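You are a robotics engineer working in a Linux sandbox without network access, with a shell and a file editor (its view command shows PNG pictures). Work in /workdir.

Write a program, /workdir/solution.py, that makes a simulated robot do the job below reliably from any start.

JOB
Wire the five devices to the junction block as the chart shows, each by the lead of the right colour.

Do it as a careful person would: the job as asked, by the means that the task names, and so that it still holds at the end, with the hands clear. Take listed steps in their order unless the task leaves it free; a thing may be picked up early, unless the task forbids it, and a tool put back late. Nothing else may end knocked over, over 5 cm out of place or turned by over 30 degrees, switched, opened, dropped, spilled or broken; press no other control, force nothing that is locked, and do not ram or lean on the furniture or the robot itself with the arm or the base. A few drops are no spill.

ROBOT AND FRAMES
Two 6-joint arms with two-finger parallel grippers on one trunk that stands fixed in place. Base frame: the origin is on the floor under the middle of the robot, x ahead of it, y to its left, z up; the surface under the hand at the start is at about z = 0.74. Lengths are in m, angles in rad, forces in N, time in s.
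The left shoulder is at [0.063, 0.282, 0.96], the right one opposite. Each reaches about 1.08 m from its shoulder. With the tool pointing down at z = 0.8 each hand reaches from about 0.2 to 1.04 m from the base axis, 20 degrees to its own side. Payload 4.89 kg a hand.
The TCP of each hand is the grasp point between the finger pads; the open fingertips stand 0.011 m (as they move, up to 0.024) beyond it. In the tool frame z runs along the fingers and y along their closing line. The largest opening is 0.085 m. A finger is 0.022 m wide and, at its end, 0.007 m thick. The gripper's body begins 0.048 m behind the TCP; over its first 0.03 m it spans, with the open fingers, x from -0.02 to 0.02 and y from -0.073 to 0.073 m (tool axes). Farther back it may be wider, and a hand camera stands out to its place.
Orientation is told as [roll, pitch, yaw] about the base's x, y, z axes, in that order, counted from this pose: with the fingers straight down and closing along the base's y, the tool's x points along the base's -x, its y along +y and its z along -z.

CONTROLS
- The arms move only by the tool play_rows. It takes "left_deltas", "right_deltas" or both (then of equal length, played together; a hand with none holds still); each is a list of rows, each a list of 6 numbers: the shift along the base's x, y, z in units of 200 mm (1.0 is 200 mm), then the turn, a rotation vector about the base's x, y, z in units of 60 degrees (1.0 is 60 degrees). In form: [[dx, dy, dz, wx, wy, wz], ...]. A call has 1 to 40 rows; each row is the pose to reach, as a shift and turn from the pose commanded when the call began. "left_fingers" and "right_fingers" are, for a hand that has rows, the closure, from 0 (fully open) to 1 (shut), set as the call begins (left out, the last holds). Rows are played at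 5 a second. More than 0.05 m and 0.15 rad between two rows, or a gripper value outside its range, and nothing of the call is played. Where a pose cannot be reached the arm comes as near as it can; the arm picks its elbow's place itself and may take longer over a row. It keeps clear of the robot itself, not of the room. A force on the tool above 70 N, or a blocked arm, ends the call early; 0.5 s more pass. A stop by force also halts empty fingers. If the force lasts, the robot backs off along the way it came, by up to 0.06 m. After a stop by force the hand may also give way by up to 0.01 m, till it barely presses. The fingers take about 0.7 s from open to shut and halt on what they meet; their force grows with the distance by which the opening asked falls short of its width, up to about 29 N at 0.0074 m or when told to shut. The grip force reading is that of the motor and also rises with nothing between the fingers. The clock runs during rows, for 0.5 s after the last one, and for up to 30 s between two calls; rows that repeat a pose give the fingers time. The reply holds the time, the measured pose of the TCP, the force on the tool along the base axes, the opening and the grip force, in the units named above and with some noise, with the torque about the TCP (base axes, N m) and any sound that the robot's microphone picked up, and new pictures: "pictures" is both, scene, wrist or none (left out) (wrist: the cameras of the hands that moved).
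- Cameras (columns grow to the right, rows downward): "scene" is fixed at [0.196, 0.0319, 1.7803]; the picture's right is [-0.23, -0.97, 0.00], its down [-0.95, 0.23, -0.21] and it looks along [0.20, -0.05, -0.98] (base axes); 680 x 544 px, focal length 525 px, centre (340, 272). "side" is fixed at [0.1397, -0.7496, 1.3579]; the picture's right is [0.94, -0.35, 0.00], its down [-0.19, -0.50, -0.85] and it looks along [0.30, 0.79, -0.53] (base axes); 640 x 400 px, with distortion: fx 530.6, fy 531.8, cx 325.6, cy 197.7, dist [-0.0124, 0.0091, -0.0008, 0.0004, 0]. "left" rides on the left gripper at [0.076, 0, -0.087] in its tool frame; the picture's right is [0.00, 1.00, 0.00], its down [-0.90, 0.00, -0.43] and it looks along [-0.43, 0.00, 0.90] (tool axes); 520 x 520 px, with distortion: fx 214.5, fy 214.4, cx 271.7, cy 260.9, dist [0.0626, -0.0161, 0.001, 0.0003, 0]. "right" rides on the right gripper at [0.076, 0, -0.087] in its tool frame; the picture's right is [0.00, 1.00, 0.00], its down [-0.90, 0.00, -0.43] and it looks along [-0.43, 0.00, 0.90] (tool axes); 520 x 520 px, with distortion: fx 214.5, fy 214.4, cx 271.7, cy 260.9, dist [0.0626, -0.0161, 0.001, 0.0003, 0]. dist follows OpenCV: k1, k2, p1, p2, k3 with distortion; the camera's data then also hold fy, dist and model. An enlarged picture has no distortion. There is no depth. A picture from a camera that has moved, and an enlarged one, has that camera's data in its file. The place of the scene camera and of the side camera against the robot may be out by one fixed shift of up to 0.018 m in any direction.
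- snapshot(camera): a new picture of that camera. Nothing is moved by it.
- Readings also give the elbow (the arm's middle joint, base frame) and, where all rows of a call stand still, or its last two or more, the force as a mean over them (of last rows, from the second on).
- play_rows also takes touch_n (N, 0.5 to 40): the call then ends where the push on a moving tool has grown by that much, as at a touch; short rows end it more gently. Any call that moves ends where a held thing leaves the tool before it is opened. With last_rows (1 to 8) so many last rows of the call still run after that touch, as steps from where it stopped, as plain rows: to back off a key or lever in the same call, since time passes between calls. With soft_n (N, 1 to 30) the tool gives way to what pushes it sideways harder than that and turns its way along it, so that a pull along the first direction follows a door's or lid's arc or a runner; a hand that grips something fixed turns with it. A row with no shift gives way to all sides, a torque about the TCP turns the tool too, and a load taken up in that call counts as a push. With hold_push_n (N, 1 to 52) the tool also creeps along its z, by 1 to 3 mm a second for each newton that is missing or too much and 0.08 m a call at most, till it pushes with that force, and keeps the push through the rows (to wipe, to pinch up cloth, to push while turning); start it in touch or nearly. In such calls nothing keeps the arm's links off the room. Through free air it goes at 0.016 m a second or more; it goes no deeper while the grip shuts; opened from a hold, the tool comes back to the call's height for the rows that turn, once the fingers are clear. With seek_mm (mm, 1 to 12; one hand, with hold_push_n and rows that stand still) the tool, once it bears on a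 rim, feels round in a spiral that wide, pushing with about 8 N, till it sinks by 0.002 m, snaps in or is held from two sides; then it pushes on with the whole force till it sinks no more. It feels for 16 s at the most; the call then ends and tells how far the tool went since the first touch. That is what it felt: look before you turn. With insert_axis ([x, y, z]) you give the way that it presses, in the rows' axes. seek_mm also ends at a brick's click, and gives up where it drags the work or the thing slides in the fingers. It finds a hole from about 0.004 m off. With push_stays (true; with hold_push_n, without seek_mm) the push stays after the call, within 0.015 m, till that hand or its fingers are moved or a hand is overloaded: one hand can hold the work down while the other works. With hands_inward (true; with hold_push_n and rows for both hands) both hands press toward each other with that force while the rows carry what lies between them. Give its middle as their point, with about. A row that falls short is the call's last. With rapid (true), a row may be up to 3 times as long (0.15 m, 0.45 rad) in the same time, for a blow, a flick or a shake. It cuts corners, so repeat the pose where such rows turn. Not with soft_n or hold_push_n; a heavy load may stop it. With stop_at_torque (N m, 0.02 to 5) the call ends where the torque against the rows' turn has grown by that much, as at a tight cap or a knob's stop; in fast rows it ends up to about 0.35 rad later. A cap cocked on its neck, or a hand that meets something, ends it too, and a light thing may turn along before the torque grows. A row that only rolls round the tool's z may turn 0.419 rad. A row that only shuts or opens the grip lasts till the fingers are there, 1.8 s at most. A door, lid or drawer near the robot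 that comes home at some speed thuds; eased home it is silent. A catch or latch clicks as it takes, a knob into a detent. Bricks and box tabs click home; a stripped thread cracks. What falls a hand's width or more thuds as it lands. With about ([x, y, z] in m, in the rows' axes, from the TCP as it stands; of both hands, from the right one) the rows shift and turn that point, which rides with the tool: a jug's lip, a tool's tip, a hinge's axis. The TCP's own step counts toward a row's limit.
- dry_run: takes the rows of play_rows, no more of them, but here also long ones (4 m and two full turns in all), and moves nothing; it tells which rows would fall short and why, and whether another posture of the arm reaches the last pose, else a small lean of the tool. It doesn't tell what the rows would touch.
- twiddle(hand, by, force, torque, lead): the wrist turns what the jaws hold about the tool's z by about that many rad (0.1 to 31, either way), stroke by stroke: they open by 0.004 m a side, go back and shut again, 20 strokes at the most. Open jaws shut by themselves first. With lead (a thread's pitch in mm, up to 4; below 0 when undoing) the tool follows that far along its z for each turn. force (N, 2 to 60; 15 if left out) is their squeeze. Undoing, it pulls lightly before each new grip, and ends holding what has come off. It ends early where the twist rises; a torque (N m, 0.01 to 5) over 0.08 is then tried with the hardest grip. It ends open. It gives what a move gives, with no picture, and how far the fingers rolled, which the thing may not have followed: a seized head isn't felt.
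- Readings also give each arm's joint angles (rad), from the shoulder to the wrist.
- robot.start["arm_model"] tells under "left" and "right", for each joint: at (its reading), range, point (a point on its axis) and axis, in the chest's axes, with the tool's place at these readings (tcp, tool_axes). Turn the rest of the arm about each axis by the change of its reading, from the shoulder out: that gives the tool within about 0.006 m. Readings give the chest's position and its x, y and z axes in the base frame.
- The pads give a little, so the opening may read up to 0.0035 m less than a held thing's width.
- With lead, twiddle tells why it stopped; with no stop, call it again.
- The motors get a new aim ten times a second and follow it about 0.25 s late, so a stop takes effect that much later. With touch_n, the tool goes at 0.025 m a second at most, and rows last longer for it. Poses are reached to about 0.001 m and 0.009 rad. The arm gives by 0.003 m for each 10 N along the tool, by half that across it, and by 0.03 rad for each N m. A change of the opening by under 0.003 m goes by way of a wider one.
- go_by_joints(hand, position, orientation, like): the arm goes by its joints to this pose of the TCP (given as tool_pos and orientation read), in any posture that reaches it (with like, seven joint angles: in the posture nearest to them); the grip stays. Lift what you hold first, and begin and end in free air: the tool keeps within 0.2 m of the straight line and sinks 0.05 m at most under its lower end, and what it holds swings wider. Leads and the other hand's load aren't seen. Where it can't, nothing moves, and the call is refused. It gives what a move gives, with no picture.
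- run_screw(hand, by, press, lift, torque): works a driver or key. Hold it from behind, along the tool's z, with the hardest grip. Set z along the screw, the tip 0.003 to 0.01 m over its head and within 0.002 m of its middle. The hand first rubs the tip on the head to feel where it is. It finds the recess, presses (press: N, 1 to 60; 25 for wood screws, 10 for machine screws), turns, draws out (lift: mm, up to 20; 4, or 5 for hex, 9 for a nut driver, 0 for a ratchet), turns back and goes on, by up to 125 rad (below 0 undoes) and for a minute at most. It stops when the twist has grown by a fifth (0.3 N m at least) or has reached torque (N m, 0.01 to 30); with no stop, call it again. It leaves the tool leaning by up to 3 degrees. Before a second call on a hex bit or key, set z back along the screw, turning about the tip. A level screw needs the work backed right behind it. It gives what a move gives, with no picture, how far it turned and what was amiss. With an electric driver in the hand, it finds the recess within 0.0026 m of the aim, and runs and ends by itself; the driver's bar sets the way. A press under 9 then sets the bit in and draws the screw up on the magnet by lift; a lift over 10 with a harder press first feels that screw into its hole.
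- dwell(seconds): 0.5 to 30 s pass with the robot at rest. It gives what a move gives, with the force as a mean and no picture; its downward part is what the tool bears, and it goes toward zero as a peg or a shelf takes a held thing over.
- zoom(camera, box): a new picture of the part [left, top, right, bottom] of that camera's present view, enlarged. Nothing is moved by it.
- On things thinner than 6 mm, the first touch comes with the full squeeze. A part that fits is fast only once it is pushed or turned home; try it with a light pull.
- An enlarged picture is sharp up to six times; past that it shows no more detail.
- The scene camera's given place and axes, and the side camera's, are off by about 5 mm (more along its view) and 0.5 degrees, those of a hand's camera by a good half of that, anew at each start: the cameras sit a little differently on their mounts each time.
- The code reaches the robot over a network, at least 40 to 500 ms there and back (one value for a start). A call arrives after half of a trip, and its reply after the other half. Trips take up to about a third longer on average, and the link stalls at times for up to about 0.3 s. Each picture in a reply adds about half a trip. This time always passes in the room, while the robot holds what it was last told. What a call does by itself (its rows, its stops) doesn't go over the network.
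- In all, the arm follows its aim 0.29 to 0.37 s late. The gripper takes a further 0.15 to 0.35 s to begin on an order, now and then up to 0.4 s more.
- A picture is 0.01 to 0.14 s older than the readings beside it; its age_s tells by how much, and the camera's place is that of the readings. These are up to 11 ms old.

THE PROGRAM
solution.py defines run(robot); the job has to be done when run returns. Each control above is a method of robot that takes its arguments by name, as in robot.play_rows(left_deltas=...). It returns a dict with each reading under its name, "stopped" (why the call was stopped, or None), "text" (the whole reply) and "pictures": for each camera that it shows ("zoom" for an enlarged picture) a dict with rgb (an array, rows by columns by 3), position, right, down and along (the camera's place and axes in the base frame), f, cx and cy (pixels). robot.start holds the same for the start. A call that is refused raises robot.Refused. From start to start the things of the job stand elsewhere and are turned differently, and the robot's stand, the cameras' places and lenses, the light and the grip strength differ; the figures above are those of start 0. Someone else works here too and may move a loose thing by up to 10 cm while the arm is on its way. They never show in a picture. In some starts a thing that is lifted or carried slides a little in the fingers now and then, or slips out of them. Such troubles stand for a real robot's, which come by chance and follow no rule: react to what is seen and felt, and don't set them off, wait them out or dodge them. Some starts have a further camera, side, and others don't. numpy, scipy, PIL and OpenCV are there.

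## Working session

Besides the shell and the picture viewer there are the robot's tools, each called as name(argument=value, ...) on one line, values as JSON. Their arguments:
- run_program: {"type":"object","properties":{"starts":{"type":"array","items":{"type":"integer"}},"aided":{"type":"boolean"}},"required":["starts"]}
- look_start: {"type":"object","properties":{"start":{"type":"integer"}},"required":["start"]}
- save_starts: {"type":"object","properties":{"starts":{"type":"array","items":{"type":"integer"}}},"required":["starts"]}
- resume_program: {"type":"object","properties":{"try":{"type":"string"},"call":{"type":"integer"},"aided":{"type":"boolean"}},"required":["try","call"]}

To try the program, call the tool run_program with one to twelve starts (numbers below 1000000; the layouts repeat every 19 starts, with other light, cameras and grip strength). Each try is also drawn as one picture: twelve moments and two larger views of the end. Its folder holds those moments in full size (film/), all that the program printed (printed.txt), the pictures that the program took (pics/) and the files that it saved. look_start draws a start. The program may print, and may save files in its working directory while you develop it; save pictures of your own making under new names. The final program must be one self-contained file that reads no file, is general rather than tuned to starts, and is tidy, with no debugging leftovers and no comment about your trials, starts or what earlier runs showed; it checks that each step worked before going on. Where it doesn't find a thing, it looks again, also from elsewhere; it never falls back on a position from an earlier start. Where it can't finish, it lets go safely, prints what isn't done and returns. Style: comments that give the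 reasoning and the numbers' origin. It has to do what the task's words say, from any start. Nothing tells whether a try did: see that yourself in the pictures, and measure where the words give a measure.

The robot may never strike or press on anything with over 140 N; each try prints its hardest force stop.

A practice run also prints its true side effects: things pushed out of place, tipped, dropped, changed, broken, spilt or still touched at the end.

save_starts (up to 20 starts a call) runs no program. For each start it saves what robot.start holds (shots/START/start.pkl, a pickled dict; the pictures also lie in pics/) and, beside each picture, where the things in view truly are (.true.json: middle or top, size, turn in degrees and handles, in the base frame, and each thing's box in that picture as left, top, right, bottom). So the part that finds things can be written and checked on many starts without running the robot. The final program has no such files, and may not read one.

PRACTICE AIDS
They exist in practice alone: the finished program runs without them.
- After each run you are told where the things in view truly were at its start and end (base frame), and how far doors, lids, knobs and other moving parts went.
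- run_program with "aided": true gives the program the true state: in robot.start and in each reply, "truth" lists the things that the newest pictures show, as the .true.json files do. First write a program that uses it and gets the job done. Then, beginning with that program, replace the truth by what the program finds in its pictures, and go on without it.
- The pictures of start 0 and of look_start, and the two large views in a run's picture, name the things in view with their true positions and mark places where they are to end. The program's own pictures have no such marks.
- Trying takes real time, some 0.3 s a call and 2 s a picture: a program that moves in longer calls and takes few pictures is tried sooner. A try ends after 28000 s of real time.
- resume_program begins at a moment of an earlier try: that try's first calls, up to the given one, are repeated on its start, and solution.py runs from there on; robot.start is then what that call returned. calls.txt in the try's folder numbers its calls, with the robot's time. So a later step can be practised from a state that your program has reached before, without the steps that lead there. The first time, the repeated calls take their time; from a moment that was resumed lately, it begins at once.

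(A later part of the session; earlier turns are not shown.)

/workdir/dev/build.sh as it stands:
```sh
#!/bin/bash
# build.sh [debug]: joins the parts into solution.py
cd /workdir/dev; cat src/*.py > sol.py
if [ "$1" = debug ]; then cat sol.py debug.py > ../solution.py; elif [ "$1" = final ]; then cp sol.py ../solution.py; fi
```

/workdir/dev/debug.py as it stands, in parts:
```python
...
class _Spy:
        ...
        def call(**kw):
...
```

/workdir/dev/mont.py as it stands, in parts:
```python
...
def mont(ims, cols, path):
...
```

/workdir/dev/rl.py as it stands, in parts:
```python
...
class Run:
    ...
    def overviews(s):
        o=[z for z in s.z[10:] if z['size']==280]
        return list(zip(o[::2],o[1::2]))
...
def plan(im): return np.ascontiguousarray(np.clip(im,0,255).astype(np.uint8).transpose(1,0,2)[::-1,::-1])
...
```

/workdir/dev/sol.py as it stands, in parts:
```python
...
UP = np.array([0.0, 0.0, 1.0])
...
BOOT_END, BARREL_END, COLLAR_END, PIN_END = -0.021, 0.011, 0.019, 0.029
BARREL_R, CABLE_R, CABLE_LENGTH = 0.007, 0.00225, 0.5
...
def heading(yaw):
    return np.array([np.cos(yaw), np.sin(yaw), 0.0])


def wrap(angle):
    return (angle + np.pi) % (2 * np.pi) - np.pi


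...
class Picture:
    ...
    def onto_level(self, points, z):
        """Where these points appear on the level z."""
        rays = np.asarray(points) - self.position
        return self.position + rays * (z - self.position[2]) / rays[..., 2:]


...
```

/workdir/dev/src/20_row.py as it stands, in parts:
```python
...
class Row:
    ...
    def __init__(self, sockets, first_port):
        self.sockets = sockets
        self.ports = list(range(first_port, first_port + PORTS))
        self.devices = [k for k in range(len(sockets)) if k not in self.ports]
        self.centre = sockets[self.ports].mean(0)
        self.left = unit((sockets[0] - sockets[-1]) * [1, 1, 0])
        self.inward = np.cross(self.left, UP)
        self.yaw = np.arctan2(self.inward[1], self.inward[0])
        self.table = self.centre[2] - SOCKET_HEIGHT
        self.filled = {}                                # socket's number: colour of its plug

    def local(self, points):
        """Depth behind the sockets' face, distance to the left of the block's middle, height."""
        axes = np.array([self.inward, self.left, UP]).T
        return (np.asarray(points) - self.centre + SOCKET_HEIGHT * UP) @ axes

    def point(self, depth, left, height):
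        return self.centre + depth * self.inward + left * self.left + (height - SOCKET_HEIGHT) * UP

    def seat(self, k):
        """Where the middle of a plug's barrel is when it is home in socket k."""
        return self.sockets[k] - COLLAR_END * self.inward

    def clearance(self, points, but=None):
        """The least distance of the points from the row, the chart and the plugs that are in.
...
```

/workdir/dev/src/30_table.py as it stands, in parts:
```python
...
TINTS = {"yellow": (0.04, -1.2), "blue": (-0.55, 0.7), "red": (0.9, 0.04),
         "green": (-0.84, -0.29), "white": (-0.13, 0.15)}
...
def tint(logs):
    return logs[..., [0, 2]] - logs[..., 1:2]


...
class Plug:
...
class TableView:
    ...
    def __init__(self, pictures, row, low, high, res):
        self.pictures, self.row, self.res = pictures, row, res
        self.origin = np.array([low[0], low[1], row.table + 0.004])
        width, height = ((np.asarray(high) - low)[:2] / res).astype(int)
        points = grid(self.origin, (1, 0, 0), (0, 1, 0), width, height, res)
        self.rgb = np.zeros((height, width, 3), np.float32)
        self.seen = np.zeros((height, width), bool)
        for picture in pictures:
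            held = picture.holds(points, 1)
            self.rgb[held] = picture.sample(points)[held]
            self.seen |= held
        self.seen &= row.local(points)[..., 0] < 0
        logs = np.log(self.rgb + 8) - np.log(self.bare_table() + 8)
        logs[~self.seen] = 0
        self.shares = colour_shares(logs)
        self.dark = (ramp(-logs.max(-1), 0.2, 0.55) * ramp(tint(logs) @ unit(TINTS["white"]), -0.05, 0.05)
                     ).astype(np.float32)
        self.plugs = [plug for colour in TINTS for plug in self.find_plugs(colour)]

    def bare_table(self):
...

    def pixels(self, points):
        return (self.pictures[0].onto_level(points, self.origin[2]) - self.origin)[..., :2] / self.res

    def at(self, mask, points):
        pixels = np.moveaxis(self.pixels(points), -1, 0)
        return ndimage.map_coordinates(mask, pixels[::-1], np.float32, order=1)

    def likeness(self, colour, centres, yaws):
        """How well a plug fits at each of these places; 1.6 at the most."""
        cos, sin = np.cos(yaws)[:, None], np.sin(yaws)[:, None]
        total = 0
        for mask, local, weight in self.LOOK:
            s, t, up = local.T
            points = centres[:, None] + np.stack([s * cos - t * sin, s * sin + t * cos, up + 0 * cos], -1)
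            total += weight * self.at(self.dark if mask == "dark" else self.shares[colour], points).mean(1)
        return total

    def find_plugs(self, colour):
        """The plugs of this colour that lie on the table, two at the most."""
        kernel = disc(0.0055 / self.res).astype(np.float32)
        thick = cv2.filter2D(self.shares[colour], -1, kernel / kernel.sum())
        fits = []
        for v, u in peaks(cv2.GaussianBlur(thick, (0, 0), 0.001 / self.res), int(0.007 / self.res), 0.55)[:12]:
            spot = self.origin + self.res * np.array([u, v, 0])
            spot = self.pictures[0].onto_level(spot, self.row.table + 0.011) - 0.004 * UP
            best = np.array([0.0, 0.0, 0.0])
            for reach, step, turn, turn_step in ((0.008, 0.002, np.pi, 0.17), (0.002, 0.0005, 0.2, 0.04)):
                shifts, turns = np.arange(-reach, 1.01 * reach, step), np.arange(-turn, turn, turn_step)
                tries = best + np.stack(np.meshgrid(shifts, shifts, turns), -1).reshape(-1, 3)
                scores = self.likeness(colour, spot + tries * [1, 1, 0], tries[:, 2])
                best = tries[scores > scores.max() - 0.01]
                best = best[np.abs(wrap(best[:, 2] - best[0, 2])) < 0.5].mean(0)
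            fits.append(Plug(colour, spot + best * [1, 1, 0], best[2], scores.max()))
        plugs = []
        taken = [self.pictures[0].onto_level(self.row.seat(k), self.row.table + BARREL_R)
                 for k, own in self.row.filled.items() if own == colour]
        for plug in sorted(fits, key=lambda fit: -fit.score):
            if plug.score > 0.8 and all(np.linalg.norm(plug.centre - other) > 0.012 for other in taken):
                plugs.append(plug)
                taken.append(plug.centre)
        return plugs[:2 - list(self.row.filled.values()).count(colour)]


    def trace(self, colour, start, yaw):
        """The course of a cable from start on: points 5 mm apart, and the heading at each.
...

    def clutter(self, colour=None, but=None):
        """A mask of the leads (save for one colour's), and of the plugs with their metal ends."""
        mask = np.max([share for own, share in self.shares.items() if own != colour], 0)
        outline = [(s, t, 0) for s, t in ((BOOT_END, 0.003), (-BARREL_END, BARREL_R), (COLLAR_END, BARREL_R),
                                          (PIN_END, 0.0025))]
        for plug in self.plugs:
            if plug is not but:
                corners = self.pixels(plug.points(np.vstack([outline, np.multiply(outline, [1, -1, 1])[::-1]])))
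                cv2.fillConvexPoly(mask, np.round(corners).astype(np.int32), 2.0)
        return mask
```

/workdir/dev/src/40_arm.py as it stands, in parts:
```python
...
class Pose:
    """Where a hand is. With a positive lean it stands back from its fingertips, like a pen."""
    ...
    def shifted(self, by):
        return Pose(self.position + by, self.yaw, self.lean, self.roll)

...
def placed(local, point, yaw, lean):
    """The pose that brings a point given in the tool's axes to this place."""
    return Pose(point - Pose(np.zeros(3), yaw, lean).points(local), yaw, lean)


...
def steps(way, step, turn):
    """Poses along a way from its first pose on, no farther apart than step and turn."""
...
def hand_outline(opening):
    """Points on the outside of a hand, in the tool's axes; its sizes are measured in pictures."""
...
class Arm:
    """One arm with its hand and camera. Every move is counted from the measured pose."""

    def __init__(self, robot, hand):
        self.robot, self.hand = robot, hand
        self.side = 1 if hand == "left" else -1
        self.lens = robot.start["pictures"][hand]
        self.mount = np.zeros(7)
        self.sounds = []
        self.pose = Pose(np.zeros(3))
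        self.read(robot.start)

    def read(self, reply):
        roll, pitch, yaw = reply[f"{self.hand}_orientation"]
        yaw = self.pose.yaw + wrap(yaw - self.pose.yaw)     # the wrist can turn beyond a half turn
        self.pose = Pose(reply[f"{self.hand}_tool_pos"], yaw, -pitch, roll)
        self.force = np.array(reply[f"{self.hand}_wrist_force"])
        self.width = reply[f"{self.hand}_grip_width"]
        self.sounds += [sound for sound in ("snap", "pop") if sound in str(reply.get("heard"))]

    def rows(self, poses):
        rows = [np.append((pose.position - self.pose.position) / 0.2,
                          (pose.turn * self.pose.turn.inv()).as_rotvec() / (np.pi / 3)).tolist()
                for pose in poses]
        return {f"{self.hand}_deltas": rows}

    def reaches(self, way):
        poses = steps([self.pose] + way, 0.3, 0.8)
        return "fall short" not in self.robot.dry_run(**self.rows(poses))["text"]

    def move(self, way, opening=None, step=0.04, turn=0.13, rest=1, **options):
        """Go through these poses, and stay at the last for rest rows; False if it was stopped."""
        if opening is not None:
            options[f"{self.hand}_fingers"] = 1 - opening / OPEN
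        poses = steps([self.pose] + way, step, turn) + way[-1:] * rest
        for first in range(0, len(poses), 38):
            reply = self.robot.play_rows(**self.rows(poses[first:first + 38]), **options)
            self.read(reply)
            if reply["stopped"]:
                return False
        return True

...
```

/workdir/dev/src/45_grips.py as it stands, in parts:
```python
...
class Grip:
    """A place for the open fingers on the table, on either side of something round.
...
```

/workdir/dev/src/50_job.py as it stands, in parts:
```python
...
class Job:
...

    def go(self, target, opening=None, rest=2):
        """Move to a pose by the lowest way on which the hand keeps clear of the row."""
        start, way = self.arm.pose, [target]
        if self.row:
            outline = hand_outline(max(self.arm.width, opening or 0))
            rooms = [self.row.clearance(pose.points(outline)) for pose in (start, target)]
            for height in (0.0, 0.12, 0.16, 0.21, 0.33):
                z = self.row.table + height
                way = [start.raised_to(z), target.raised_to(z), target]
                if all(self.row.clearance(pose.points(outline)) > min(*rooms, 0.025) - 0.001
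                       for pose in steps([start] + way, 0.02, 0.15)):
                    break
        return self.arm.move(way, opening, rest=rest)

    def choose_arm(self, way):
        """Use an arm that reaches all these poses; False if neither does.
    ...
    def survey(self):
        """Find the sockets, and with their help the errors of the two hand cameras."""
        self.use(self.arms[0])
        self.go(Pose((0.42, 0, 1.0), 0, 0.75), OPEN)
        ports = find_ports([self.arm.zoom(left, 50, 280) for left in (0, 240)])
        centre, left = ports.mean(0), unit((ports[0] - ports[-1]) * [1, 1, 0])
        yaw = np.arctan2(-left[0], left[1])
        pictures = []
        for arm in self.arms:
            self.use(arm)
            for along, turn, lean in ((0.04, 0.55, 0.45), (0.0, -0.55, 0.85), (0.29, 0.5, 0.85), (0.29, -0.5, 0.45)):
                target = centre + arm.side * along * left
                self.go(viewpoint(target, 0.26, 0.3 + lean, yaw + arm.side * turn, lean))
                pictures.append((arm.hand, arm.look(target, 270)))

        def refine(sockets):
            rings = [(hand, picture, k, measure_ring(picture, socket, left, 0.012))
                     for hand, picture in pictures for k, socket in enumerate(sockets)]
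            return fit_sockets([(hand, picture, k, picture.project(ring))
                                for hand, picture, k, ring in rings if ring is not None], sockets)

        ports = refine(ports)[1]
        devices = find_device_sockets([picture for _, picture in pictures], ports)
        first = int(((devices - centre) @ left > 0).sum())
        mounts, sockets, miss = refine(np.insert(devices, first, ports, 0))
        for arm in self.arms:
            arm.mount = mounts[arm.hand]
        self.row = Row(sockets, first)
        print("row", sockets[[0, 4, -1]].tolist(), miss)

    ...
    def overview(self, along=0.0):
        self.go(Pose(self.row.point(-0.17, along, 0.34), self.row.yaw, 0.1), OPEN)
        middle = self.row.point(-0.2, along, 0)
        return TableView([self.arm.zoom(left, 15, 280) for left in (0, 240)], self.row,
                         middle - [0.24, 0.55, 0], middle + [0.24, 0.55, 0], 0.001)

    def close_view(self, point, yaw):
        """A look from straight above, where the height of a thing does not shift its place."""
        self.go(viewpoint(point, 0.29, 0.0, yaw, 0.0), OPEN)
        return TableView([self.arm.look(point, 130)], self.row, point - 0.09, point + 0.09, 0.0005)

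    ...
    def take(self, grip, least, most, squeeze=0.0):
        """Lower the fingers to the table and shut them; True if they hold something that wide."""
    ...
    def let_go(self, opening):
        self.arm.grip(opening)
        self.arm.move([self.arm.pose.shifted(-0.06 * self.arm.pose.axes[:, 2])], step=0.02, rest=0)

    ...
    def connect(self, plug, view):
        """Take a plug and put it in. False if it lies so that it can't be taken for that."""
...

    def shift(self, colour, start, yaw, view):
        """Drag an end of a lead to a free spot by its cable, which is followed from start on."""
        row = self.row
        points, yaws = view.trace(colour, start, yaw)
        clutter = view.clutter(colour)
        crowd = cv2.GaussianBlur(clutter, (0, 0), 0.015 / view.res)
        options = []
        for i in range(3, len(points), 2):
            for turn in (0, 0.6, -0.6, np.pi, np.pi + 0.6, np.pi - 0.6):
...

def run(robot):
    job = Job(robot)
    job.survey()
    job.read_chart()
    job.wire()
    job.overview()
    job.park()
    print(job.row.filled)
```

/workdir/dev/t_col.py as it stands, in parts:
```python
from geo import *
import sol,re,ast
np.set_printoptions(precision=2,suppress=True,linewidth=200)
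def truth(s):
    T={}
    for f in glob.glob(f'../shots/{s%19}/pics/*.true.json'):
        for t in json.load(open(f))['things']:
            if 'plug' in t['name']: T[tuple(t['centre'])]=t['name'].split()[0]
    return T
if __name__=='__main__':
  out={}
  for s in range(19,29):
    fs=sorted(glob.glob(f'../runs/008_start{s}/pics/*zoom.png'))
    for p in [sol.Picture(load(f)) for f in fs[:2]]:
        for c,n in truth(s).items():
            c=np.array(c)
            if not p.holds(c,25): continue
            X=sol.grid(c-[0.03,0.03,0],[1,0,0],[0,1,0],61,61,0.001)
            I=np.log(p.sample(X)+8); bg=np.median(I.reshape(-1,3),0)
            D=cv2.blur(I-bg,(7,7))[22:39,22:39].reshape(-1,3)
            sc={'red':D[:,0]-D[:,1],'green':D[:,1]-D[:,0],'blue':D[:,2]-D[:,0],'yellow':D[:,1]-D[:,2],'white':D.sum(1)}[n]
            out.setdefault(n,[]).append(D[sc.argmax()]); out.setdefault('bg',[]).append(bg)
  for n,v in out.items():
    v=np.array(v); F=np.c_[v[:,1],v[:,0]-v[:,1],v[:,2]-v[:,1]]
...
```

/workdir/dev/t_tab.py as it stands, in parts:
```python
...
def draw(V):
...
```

View /workdir/v/a.png

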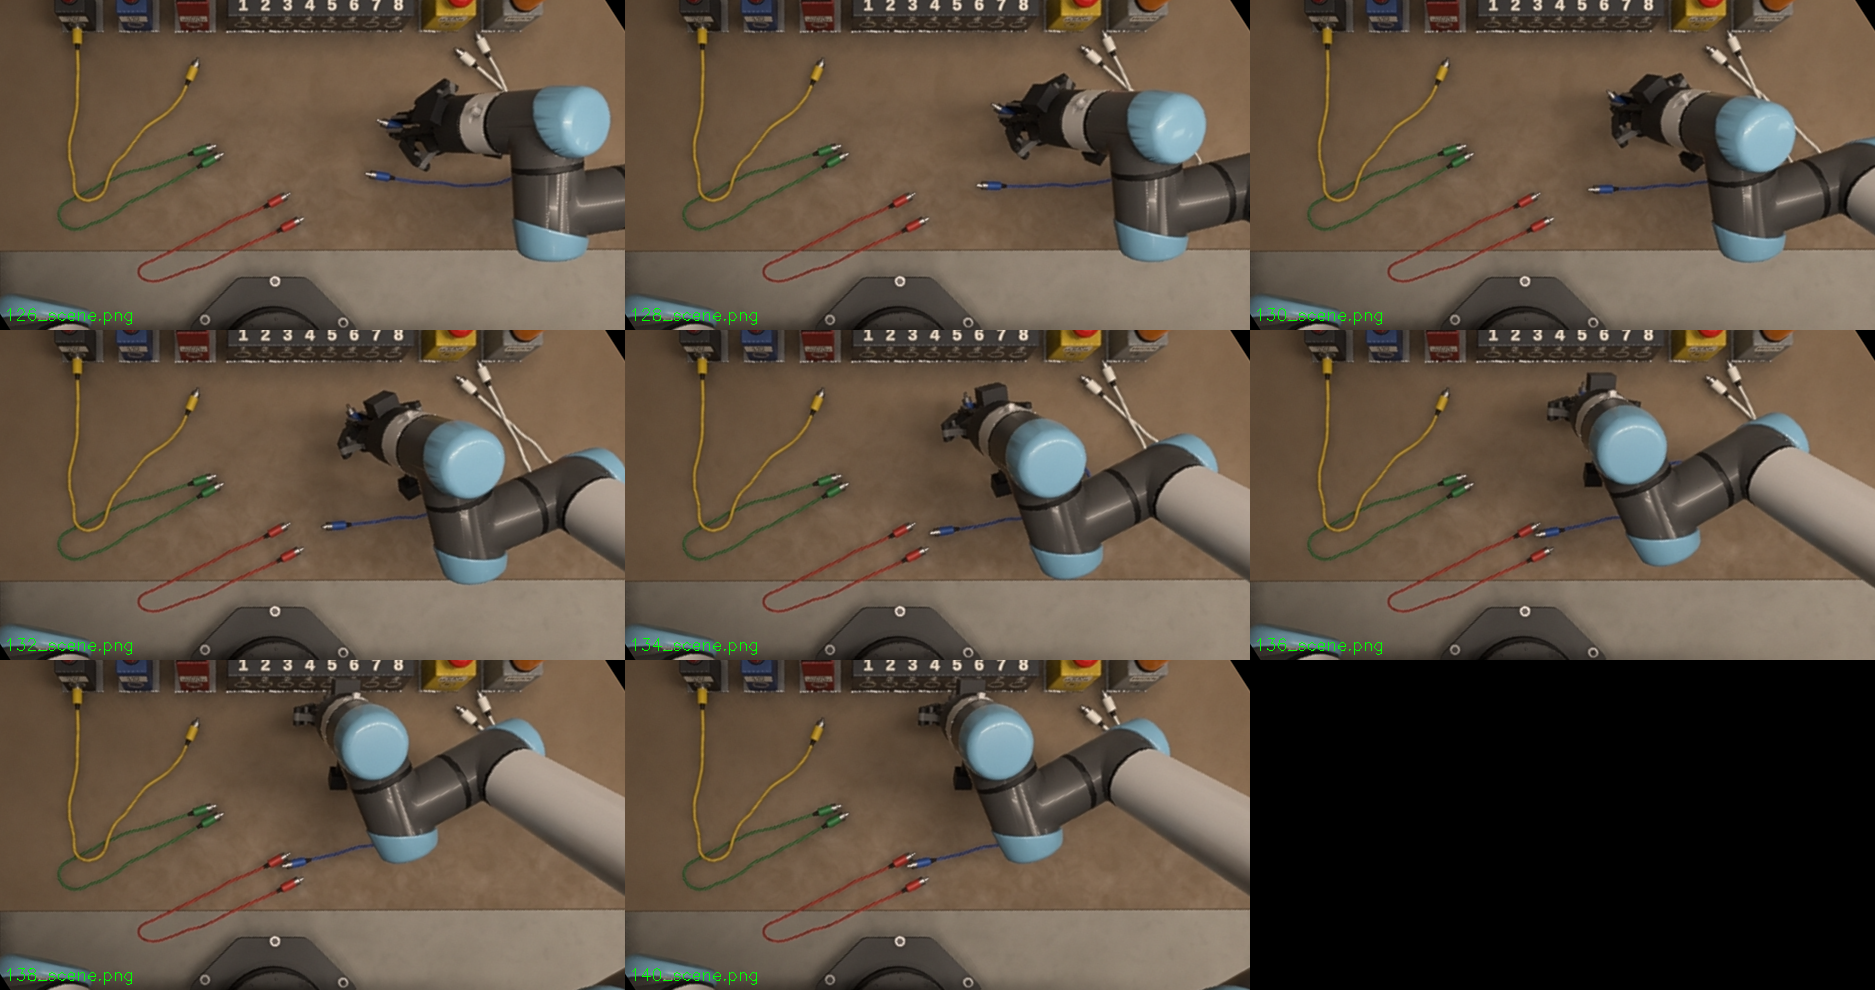

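```bash
cd /workdir/dev && python3 - <<'EOF'
s=open('src/40_arm.py').read()
s=s.replace('''    """One arm with its hand and camera. Every move is counted from the measured pose."""
''','''    """One arm with its hand and camera."""
''')
s=s.replace('''        self.pose = Pose(np.zeros(3))
        self.read(robot.start)
''','''        self.pose, self.aim = Pose(np.zeros(3)), np.zeros(3)
        self.read(robot.start)
''')
s=s.replace('''        self.sounds += [sound for sound in ("snap", "pop") if sound in str(reply.get("heard"))]

    def rows(self, poses):
        rows = [np.append((pose.position - self.pose.position) / 0.2,''','''        self.sounds += [sound for sound in ("snap", "pop") if sound in str(reply.get("heard"))]
        # Rows count from the aim of the last call. The hand misses that by 0.6 mm at random and
        # gives way under load, so the aim is reckoned up, and drawn to the readings in free air.
        miss = self.pose.position - self.aim
        if reply["stopped"] or np.linalg.norm(miss) > 0.01:
            self.aim = self.pose.position
        elif np.linalg.norm(self.force) < 2:
            self.aim = self.aim + 0.25 * miss

    def rows(self, poses):
        rows = [np.append((pose.position - self.aim) / 0.2,''')
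s=s.replace('''        poses = steps([self.pose] + way, step, turn) + way[-1:] * rest
        for first in range(0, len(poses), 38):
            reply = self.robot.play_rows(**self.rows(poses[first:first + 38]), **options)
            self.read(reply)
''','''        poses = steps([self.pose.shifted(self.aim - self.pose.position)] + way, step, turn) + way[-1:] * rest
        for first in range(0, len(poses), 38):
            reply = self.robot.play_rows(**self.rows(poses[first:first + 38]), **options)
            self.aim = poses[first:first + 38][-1].position
            self.read(reply)
''')
open('src/40_arm.py','w').write(s)

s=open('src/20_row.py').read()
s=s.replace('''        self.filled = {} ''','''        self.edge = -np.inf                             # the depth of the table's near edge, once seen
        self.filled = {} ''')
open('src/20_row.py','w').write(s)

s=open('src/30_table.py').read()
s=s.replace('''        self.seen &= row.local(points)[..., 0] < 0
''','''        self.depth = row.local(points)[..., 0]
        self.seen &= (self.depth < 0) & (self.depth > row.edge)
''')
s=s.replace('''    def pixels(self, points):
''','''    def near_edge(self):
        """The depth of the table's near edge: the sharpest change of tint along the whole row."""
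        depths = np.arange(-0.44, -0.15, 0.003)
        strips = [self.seen & (np.abs(self.depth - depth) < 0.0015) for depth in depths]
        depths, tints = zip(*[(depth, np.median(tint(np.log(self.rgb[strip] + 8)), 0))
                              for depth, strip in zip(depths, strips) if strip.sum() > 300])
        change = np.linalg.norm(np.subtract(tints[2:], tints[:-2]), axis=1)
        return depths[change.argmax() + 2] if change.max() > 0.1 else depths[0]

    def pixels(self, points):
''')
s=s.replace('''        taken = [self.pictures[0].onto_level(self.row.seat(k), self.row.table + BARREL_R)
                 for k, own in self.row.filled.items() if own == colour]
        for plug in sorted(fits, key=lambda fit: -fit.score):
            if plug.score > 0.8 and all(np.linalg.norm(plug.centre - other) > 0.012 for other in taken):
                plugs.append(plug)
                taken.append(plug.centre)
        return plugs[:2 - list(self.row.filled.values()).count(colour)]
''','''        seats = [self.pictures[0].onto_level(self.row.seat(k), self.row.table + BARREL_R)
                 for k in self.row.holding(colour)]
        for plug in sorted(fits, key=lambda fit: -fit.score):
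            if (plug.score > 0.8 and all(np.linalg.norm(plug.centre - seat) > 0.022 for seat in seats)
                    and all(np.linalg.norm(plug.centre - other.centre) > 0.012 for other in plugs)):
                plugs.append(plug)
        return plugs[:2 - len(seats)]
''')
i=s.index('    def clutter(')
s=s[:i]+'''    def on_cable(self, colour, point, yaw):
        """The nearest point of a cable that runs about this way, and its heading; or None."""
        mask = cv2.GaussianBlur(self.shares[colour], (0, 0), 0.0015 / self.res)
        side, along = np.cross(UP, heading(yaw)), np.linspace(-0.012, 0.012, 9)[:, None]
        fits = [(self.at(mask, point + off * side + along * heading(yaw + turn)).mean() - 8 * abs(off), off, turn)
                for off in np.arange(-0.025, 0.025, 0.001) for turn in np.arange(-0.5, 0.51, 0.1)]
        score, off, turn = max(fits)
        return (point + off * side, yaw + turn) if score > 0.35 else None

    def clutter(self, colour=None, but=None):
        """A mask of the cables (1; save for one colour's) and of the plugs (2; but for one)."""
        mask = np.max([share for own, share in self.shares.items() if own != colour], 0)
        turns = np.linspace(0, 2 * np.pi, 12)
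        for plug in sorted(self.plugs, key=lambda plug: plug is but):
            swell = 0.001 if plug is but else 0.0
            outline = [(s, (r + swell) * np.cos(turn), (r + swell) * np.sin(turn)) for turn in turns
                       for s, r in ((BOOT_END, 0.003), (-BARREL_END, BARREL_R), (COLLAR_END, BARREL_R), (PIN_END, 0.0025))]
            hull = cv2.convexHull(np.round(self.pixels(plug.points(outline))).astype(np.int32))
            cv2.fillConvexPoly(mask, hull, 0.0 if plug is but else 2.0)
        return mask
'''
open('src/30_table.py','w').write(s)

s=open('src/20_row.py').read()
s=s.replace('''    def seat(self, k):''','''    def holding(self, colour):
        return [k for k, own in self.filled.items() if own == colour]

    def seat(self, k):''')
open('src/20_row.py','w').write(s)
EOF
cat >> src/45_grips.py <<'EOF'


def cable_grip(view, clutter, point, yaw, turn):
    """A pinch of a cable that runs along yaw, with the hand turned by turn against it."""
    return Grip(view, clutter, point, wrap(yaw + turn), 0.12, CABLE_R + 0.014 * abs(np.sin(turn)))


class FreeEnd:
    """The end of a lead that has to be laid elsewhere before its plug can be taken.

    points run along its cable from the free plug on, and yaws are their headings toward it. If
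    that plug is not in sight (it may hang over the edge), they are traced from the other plug.
    """

    def __init__(self, view, colour, plug=None, other=None):
        self.view, self.row, self.colour, self.plug = view, view.row, colour, plug
        self.anchors = [self.row.seat(k) + BOOT_END * self.row.inward for k in self.row.holding(colour)]
        if plug:
            self.points, yaws = view.trace(colour, plug.points([BOOT_END, 0, 0]), plug.yaw + np.pi)
            self.yaws = yaws + np.pi
            self.beyond = 0.005 * np.arange(len(yaws))
        else:
            start = view.pictures[0].onto_level(self.anchors[0], self.row.table)
            points, yaws = view.trace(colour, start, self.row.yaw + np.pi)
            self.points, self.yaws = points[::-1], yaws[::-1]
            self.beyond = np.maximum(CABLE_LENGTH - 0.005 * np.arange(len(yaws))[::-1], 0)
        self.clutter = view.clutter(colour)

    def pinches(self):
        """Where the cable can be pinched, as (number of the point, turn); the best come first."""
        options = []
        for i in range(5, len(self.points) - 3, 2):
            if sum(cost < 0.005 * i for cost, _, _ in options) > 6:
                break
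            if (self.row.local(self.points[i])[0] < self.row.edge + 0.025
                    or self.anchors and self.beyond[i] > CABLE_LENGTH - 0.12):
                continue
            for turn in (0, 0.6, -0.6, np.pi, np.pi + 0.6, np.pi - 0.6):
                grip = cable_grip(self.view, self.clutter, self.points[i], self.yaws[i], turn)
                if grip.room > 0.008:
                    options.append((0.005 * i + 0.4 * grip.crowding + 0.1 * abs(np.sin(turn))
                                    + 0.02 * abs(grip.pose.yaw), i, turn))
        return [option[1:] for option in sorted(options)]

    def way(self, i, pose, turn):
        """The poses by which a hand that pinches point i at pose lays the plug on a clear spot.

        The cable is stiff and the table slippery, so what is beyond the pinch keeps its shape.
        """
        row, pinch = self.row, self.points[i]
        plug = self.plug or Plug(self.colour, pinch + (self.beyond[i] - BOOT_END) * heading(self.yaws[i]), self.yaws[i])
        length = np.linalg.norm((plug.centre - pinch)[:2])
        depth, along = np.meshgrid(np.arange(row.edge + 0.1, -0.1, 0.02), np.arange(-0.4, 0.41, 0.02))
        spots = row.point(depth.reshape(-1, 1), along.reshape(-1, 1), CABLE_R)
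        crowd = cv2.GaussianBlur(self.clutter, (0, 0), 0.018 / self.view.res)
        distance = np.linalg.norm(spots - plug.centre, axis=1)
        spot_cost = 2.5 * self.view.at(crowd, spots) + 0.6 * np.abs(distance - 0.07) + 0.5 * np.abs(depth.ravel() + 0.17)
        options = []
        for swing in np.arange(-2.0, 2.1, 0.25):
            rotation = Rotation.from_euler("z", swing)
            toward = rotation.apply(plug.centre - pinch) * [1, 1, 0]
            ends = spots - toward
            # Lifted by about its length the end hangs free; it is laid out as the hand comes down.
            tops = ends + max(1 - 0.07 / length, 0) * toward + 0.8 * length * UP
            cost = spot_cost + 0.06 * abs(swing) + 0.3 * max(abs(wrap(plug.yaw + swing - row.yaw)) - 1.5, 0)
            for anchor in self.anchors:
                span = np.maximum(np.linalg.norm(ends - anchor, axis=1), np.linalg.norm(tops - anchor, axis=1))
                cost = cost + 20 * np.maximum(span - (CABLE_LENGTH - self.beyond[i] - 0.03), 0)
            rest = [pinch] if self.anchors else self.points
            depths = row.local(ends)[:, :1] + rotation.apply(np.subtract(rest, pinch)) @ row.inward
            cost = cost + 3 * (np.maximum(row.edge + 0.04 - depths.min(1), 0) + np.maximum(depths.max(1) + 0.06, 0))
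            options += [(cost[n], swing, tops[n], ends[n]) for n in np.argsort(cost)[:5]]
        for _, swing, top, end in sorted(options, key=lambda option: option[0]):
            # The pads have turned a cable that they met askew; that turn is taken back.
            yaw = pose.yaw + swing - wrap(2 * turn) / 2
            way = [placed(pose.local(pinch), point, yaw, pose.lean) for point in (top, end + 0.008 * UP)]
            if all(row.clearance(step.points(hand_outline(0.02))) > 0.01 for step in way):
                return way
        return None
EOF
python3 - <<'EOF'
s=open('/workdir/dev/src/50_job.py').read()
i=s.index('    def shift(');j=s.index('def run(robot)')
s=s[:i]+'''    def shift(self, end):
        """Pinch a lead's cable and lay its free end on a clear spot."""
        for i, turn in end.pinches()[:6]:
            grip = cable_grip(end.view, end.clutter, end.points[i], end.yaws[i], turn)
            way = end.way(i, grip.pose, turn)
            if not way or not self.choose_arm([grip.pose.shifted(0.15 * UP), grip.pose] + way):
                continue
            print("   shift", end.colour, "traced", len(end.points), "pinch", i, round(turn, 1), grip.pose.values, "way", way[0].values, way[1].values)
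            view = self.close_view(end.points[i], grip.pose.yaw)
            found = view.on_cable(end.colour, end.points[i], end.yaws[i])
            if not found:
                print("   no cable there")
                return
            grip = cable_grip(view, view.clutter(end.colour), *found, turn)
            grip.pose = Pose(grip.pose.position, self.arm.pose.yaw + wrap(grip.pose.yaw - self.arm.pose.yaw), grip.pose.lean)
            if grip.room > 0.003 and self.take(grip, 0.002, 0.012, 0.001):
                self.arm.move([self.arm.pose.shifted(0.02 * UP)], step=0.02, rest=0)
                self.go(way[0], step=0.02, rest=4)
                self.arm.move(way[1:], step=0.02)
                print("   width", self.arm.width)
                self.let_go(0.02)
            return
        print("   no pinch")

    def wire(self):
        row = self.row
        row.edge = self.overview().near_edge()
        print("edge", row.edge)
        for _ in range(24):
            if len(row.filled) == 2 * len(self.wiring):
                break
            view = self.overview()
            todo = [colour for colour in self.wiring if len(row.holding(colour)) < 2]
            nearest = {colour: max((plug for plug in view.plugs if plug.colour == colour), default=None,
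                                   key=lambda plug: row.local(plug.centre)[0]) for colour in todo}
            todo = [colour for colour in todo if nearest[colour] or row.holding(colour)]
            if not todo:
                print("no plugs")
                break
            colour = max(todo, key=lambda colour: (len(row.holding(colour)) or row.local(nearest[colour].centre)[0])
                         - 0.5 * max(self.failures[colour] - 1, 0))
            plug = nearest[colour]
            before = len(row.filled)
            if not plug or not self.connect(plug, view):
                self.shift(FreeEnd(view, colour, plug))
            self.failures[colour] = self.failures[colour] + 1 if len(row.filled) == before else 0


'''+s[j:]
s=s.replace("def go(self, target, opening=None, rest=2):","def go(self, target, opening=None, step=0.04, rest=2):").replace("return self.arm.move(way, opening, rest=rest)","return self.arm.move(way, opening, step, rest=rest)")
s=s.replace('print("row", sockets[[0, 4, -1]].tolist(), miss)','print("row", *sockets[[0, 4, -1]], round(miss, 5))')
open('/workdir/dev/src/50_job.py','w').write(s)
EOF
./build.sh debug; cat > t_end.py <<'EOF'
from rl import *
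import time
R=Run('011_start6');ov=R.overviews()
V=R.view(ov[0]);R.row.edge=V.near_edge();print(R.row.edge)
for n,filled,col in ((0,{},'white'),(3,{0:'yellow',4:'yellow'},'green'),(5,{0:'yellow',4:'yellow',7:'blue'},'blue'),(6,{0:'yellow',4:'yellow',7:'blue',2:'red'},'red')):
    R.row.filled=filled;t=time.time();V=R.view(ov[n]);t1=time.time()
    pl=max((p for p in V.plugs if p.colour==col),default=None,key=lambda p:p.centre[0])
    E=sol.FreeEnd(V,col,pl);P=E.pinches();t2=time.time();i,turn=P[0]
    g=sol.cable_grip(V,E.clutter,E.points[i],E.yaws[i],turn);w=E.way(i,g.pose,turn)
    print(col,pl and pl.centre,len(E.points),P[:4],E.beyond[i],g.pose.values,w[0].values,w[1].values,'%.1f %.1f %.1f'%(t1-t,t2-t1,time.time()-t2),[(p.colour,round(p.score,2)) for p in V.plugs])
EOF
python3 t_end.py
```

```text
-0.3469999999999999
white [ 0.6058 -0.1889  0.7469] 101 [(13, 3.741592653589793), (15, -0.6), (17, -0.6), (19, -0.6)] 0.065 [ 0.5961 -0.2747  0.7657 -1.1832  0.12    0.    ] [ 0.524  -0.3202  0.8341 -1.7832  0.12    0.    ] [ 0.5222 -0.3356  0.7737 -1.7832  0.12    0.    ] 2.2 0.9 0.1 [('yellow', np.float32(1.55)), ('yellow', np.float32(1.5)), ('blue', np.float32(1.6)), ('blue', np.float32(1.59)), ('red', np.float32(1.6)), ('red', np.float32(1.6)), ('green', np.float32(1.6)), ('green', np.float32(1.6)), ('white', np.float32(1.53)), ('white', np.float32(1.52))]
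green [0.508  0.1477 0.7469] 101 [(11, 0), (13, 0), (5, 0.6), (11, 3.141592653589793)] 0.055 [ 0.4812  0.2174  0.7657 -1.1176  0.12    0.    ] [ 0.4676  0.1148  0.8263 -1.1176  0.12    0.    ] [ 0.4654  0.1201  0.7737 -1.1176  0.12    0.    ] 3.6 2.1 0.2 [('blue', np.float32(1.6)), ('blue', np.float32(1.59)), ('red', np.float32(1.6)), ('red', np.float32(1.58)), ('green', np.float32(1.6)), ('green', np.float32(1.59)), ('white', np.float32(1.49)), ('white', np.float32(1.28))]
blue None 68 [(5, 3.141592653589793), (7, 3.141592653589793), (9, 3.141592653589793), (11, 3.141592653589793)] 0.19 [ 0.3383 -0.0613  0.7657 -0.4495  0.12    0.    ] [ 0.4432 -0.0802  0.9345 -1.6995  0.12    0.    ] [ 0.4251 -0.22    0.7737 -1.6995  0.12    0.    ] 3.7 0.6 0.1 [('red', np.float32(1.6)), ('red', np.float32(1.6)), ('green', np.float32(1.6)), ('green', np.float32(1.47)), ('white', np.float32(1.52)), ('white', np.float32(1.4))]Traceback (most recent call last):
  File "/workdir/dev/t_end.py", line 8, in <module>
    E=sol.FreeEnd(V,col,pl);P=E.pinches();t2=time.time();i,turn=P[0]
                                                                ~^^^
IndexError: list index out of range
```

```bash
cd /workdir/dev && cat >> rl.py <<'EOF'
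EOF
cat > t_end2.py <<'EOF'
from rl import *
from t_tab import draw
R=Run('011_start6');ov=R.overviews()
R.row.edge=-0.347;R.row.filled={0:'yellow',4:'yellow',7:'blue',2:'red'}
V=R.view(ov[6]);m=draw(V)
for c in('red','blue'):
    E=sol.FreeEnd(V,c,None);print(len(E.points),E.points[[0,-1]])
    for q in V.pixels(E.points): cv2.circle(m,tuple(q.round().astype(int)),1,(255,255,255))
mont([plan(V.rgb),plan(m)],1,'../v/a.png')
EOF
python3 t_end2.py
```

```text
68 [[0.3131 0.1779 0.7421]
 [0.6424 0.2004 0.7421]]
68 [[ 0.3132 -0.0573  0.7421]
 [ 0.6425 -0.028   0.7421]]
```

View /workdir/v/a.png

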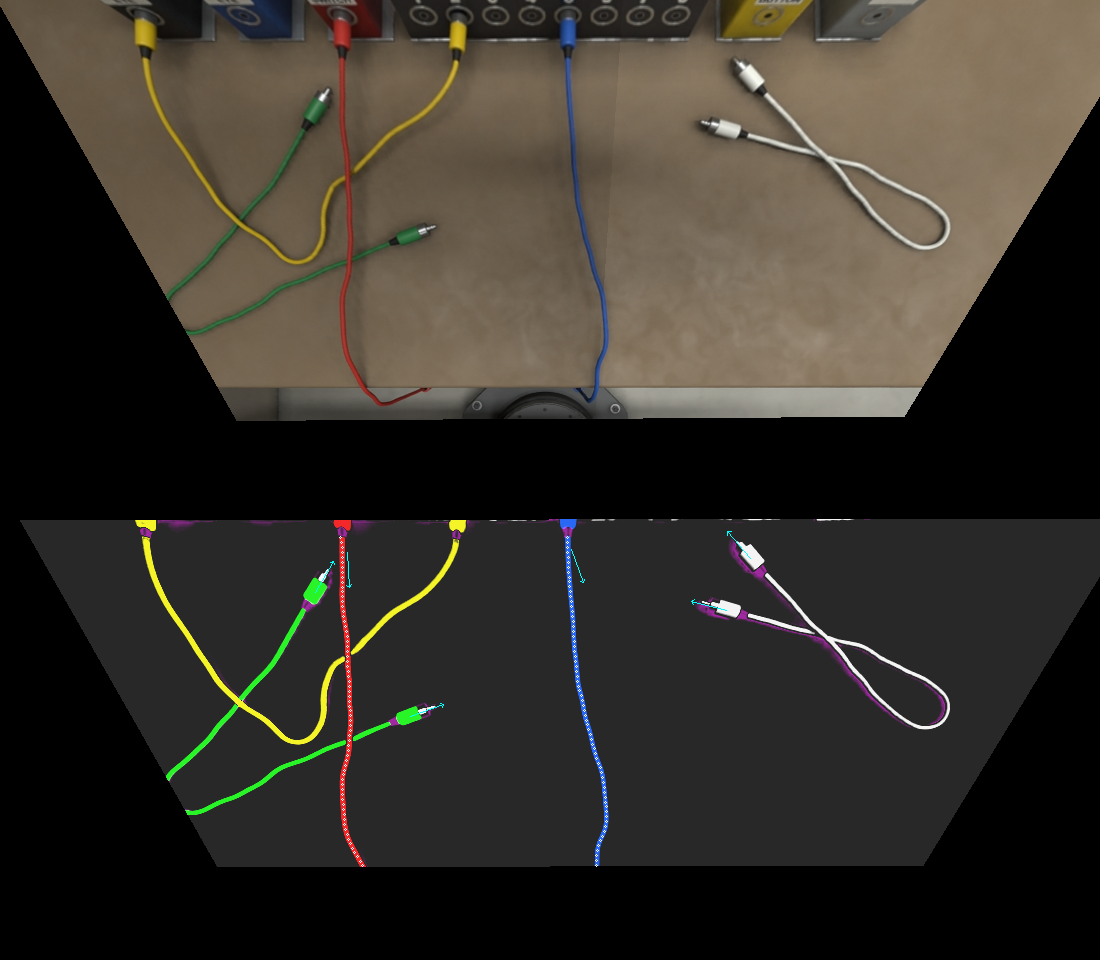

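```bash
cd /workdir/dev && python3 - <<'EOF'
s=open('src/30_table.py').read()
s=s.replace('''        self.plugs = [plug for colour in TINTS for plug in self.find_plugs(colour)]
''','''        for k, colour in row.filled.items():            # only the loose plugs are sought
            for mask in (self.shares[colour], self.dark):
                self.paint(mask, Plug(colour, row.seat(k), row.yaw), 0.002, 0.0)
        self.plugs = [plug for colour in TINTS for plug in self.find_plugs(colour)]
''')
s=s.replace('''        seats = [self.pictures[0].onto_level(self.row.seat(k), self.row.table + BARREL_R)
                 for k in self.row.holding(colour)]
        for plug in sorted(fits, key=lambda fit: -fit.score):
            if (plug.score > 0.8 and all(np.linalg.norm(plug.centre - seat) > 0.022 for seat in seats)
                    and all(np.linalg.norm(plug.centre - other.centre) > 0.012 for other in plugs)):
                plugs.append(plug)
        return plugs[:2 - len(seats)]
''','''        for plug in sorted(fits, key=lambda fit: -fit.score):
            if plug.score > 0.95 and all(np.linalg.norm(plug.centre - other.centre) > 0.012 for other in plugs):
                plugs.append(plug)
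        return plugs[:2 - len(self.row.holding(colour))]
''')
i=s.index('        turns = np.linspace(0, 2 * np.pi, 12)')
s=s[:i]+'''        for plug in self.plugs:
            if plug is not but:
                self.paint(mask, plug, 0.0, 2.0)
        if but:
            self.paint(mask, but, 0.001, 0.0)
        return mask
'''
s=s.replace('''    def likeness(self''','''    def paint(self, mask, plug, swell, value):
        """Set a mask to this value where the plug, thicker by swell, appears."""
        rings = ((BOOT_END, 0.003), (-BARREL_END, BARREL_R), (COLLAR_END, BARREL_R), (PIN_END, 0.0025))
        outline = [(s, (r + swell) * np.cos(turn), (r + swell) * np.sin(turn))
                   for s, r in rings for turn in np.arange(12) * np.pi / 6]
        corners = np.round(self.pixels(plug.points(outline))).astype(np.int32)
        cv2.fillConvexPoly(mask, cv2.convexHull(corners), value)

    def likeness(self''')
open('src/30_table.py','w').write(s)
EOF
./build.sh debug; python3 t_end.py | cut -c1-330
```

```text
-0.3469999999999999
white [ 0.6058 -0.1889  0.7469] 101 [(13, 3.741592653589793), (15, -0.6), (17, -0.6), (19, -0.6)] 0.065 [ 0.5961 -0.2747  0.7657 -1.1832  0.12    0.    ] [ 0.524  -0.3202  0.8341 -1.7832  0.12    0.    ] [ 0.5222 -0.3356  0.7737 -1.7832  0.12    0.    ] 2.6 1.2 0.1 [('yellow', np.float32(1.55)), ('yellow', np.float32(1.5)), ('bl
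green [0.508  0.1477 0.7469] 101 [(11, 0), (13, 0), (5, 0.6), (11, 3.141592653589793)] 0.055 [ 0.4812  0.2174  0.7657 -1.1176  0.12    0.    ] [ 0.4676  0.1148  0.8263 -1.1176  0.12    0.    ] [ 0.4654  0.1201  0.7737 -1.1176  0.12    0.    ] 2.6 0.8 0.1 [('blue', np.float32(1.6)), ('blue', np.float32(1.59)), ('red', np.float32(
blue None 68 [(5, 3.141592653589793), (7, 3.141592653589793), (9, 3.141592653589793), (11, 3.141592653589793)] 0.19 [ 0.3383 -0.0613  0.7657 -0.4495  0.12    0.    ] [ 0.4432 -0.0802  0.9345 -1.6995  0.12    0.    ] [ 0.4251 -0.22    0.7737 -1.6995  0.12    0.    ] 2.5 0.7 0.1 [('red', np.float32(1.6)), ('red', np.float32(1.6)),
red None 68 [(7, 3.141592653589793), (9, 3.141592653589793), (11, 3.141592653589793), (13, 3.141592653589793)] 0.2 [0.3453 0.1937 0.7657 0.2705 0.12   0.    ] [0.3981 0.1199 0.9425 1.7705 0.12   0.    ] [0.3682 0.2679 0.7737 1.7705 0.12   0.    ] 3.8 0.8 0.1 [('green', np.float32(1.6)), ('green', np.float32(1.45)), ('white', np.
```

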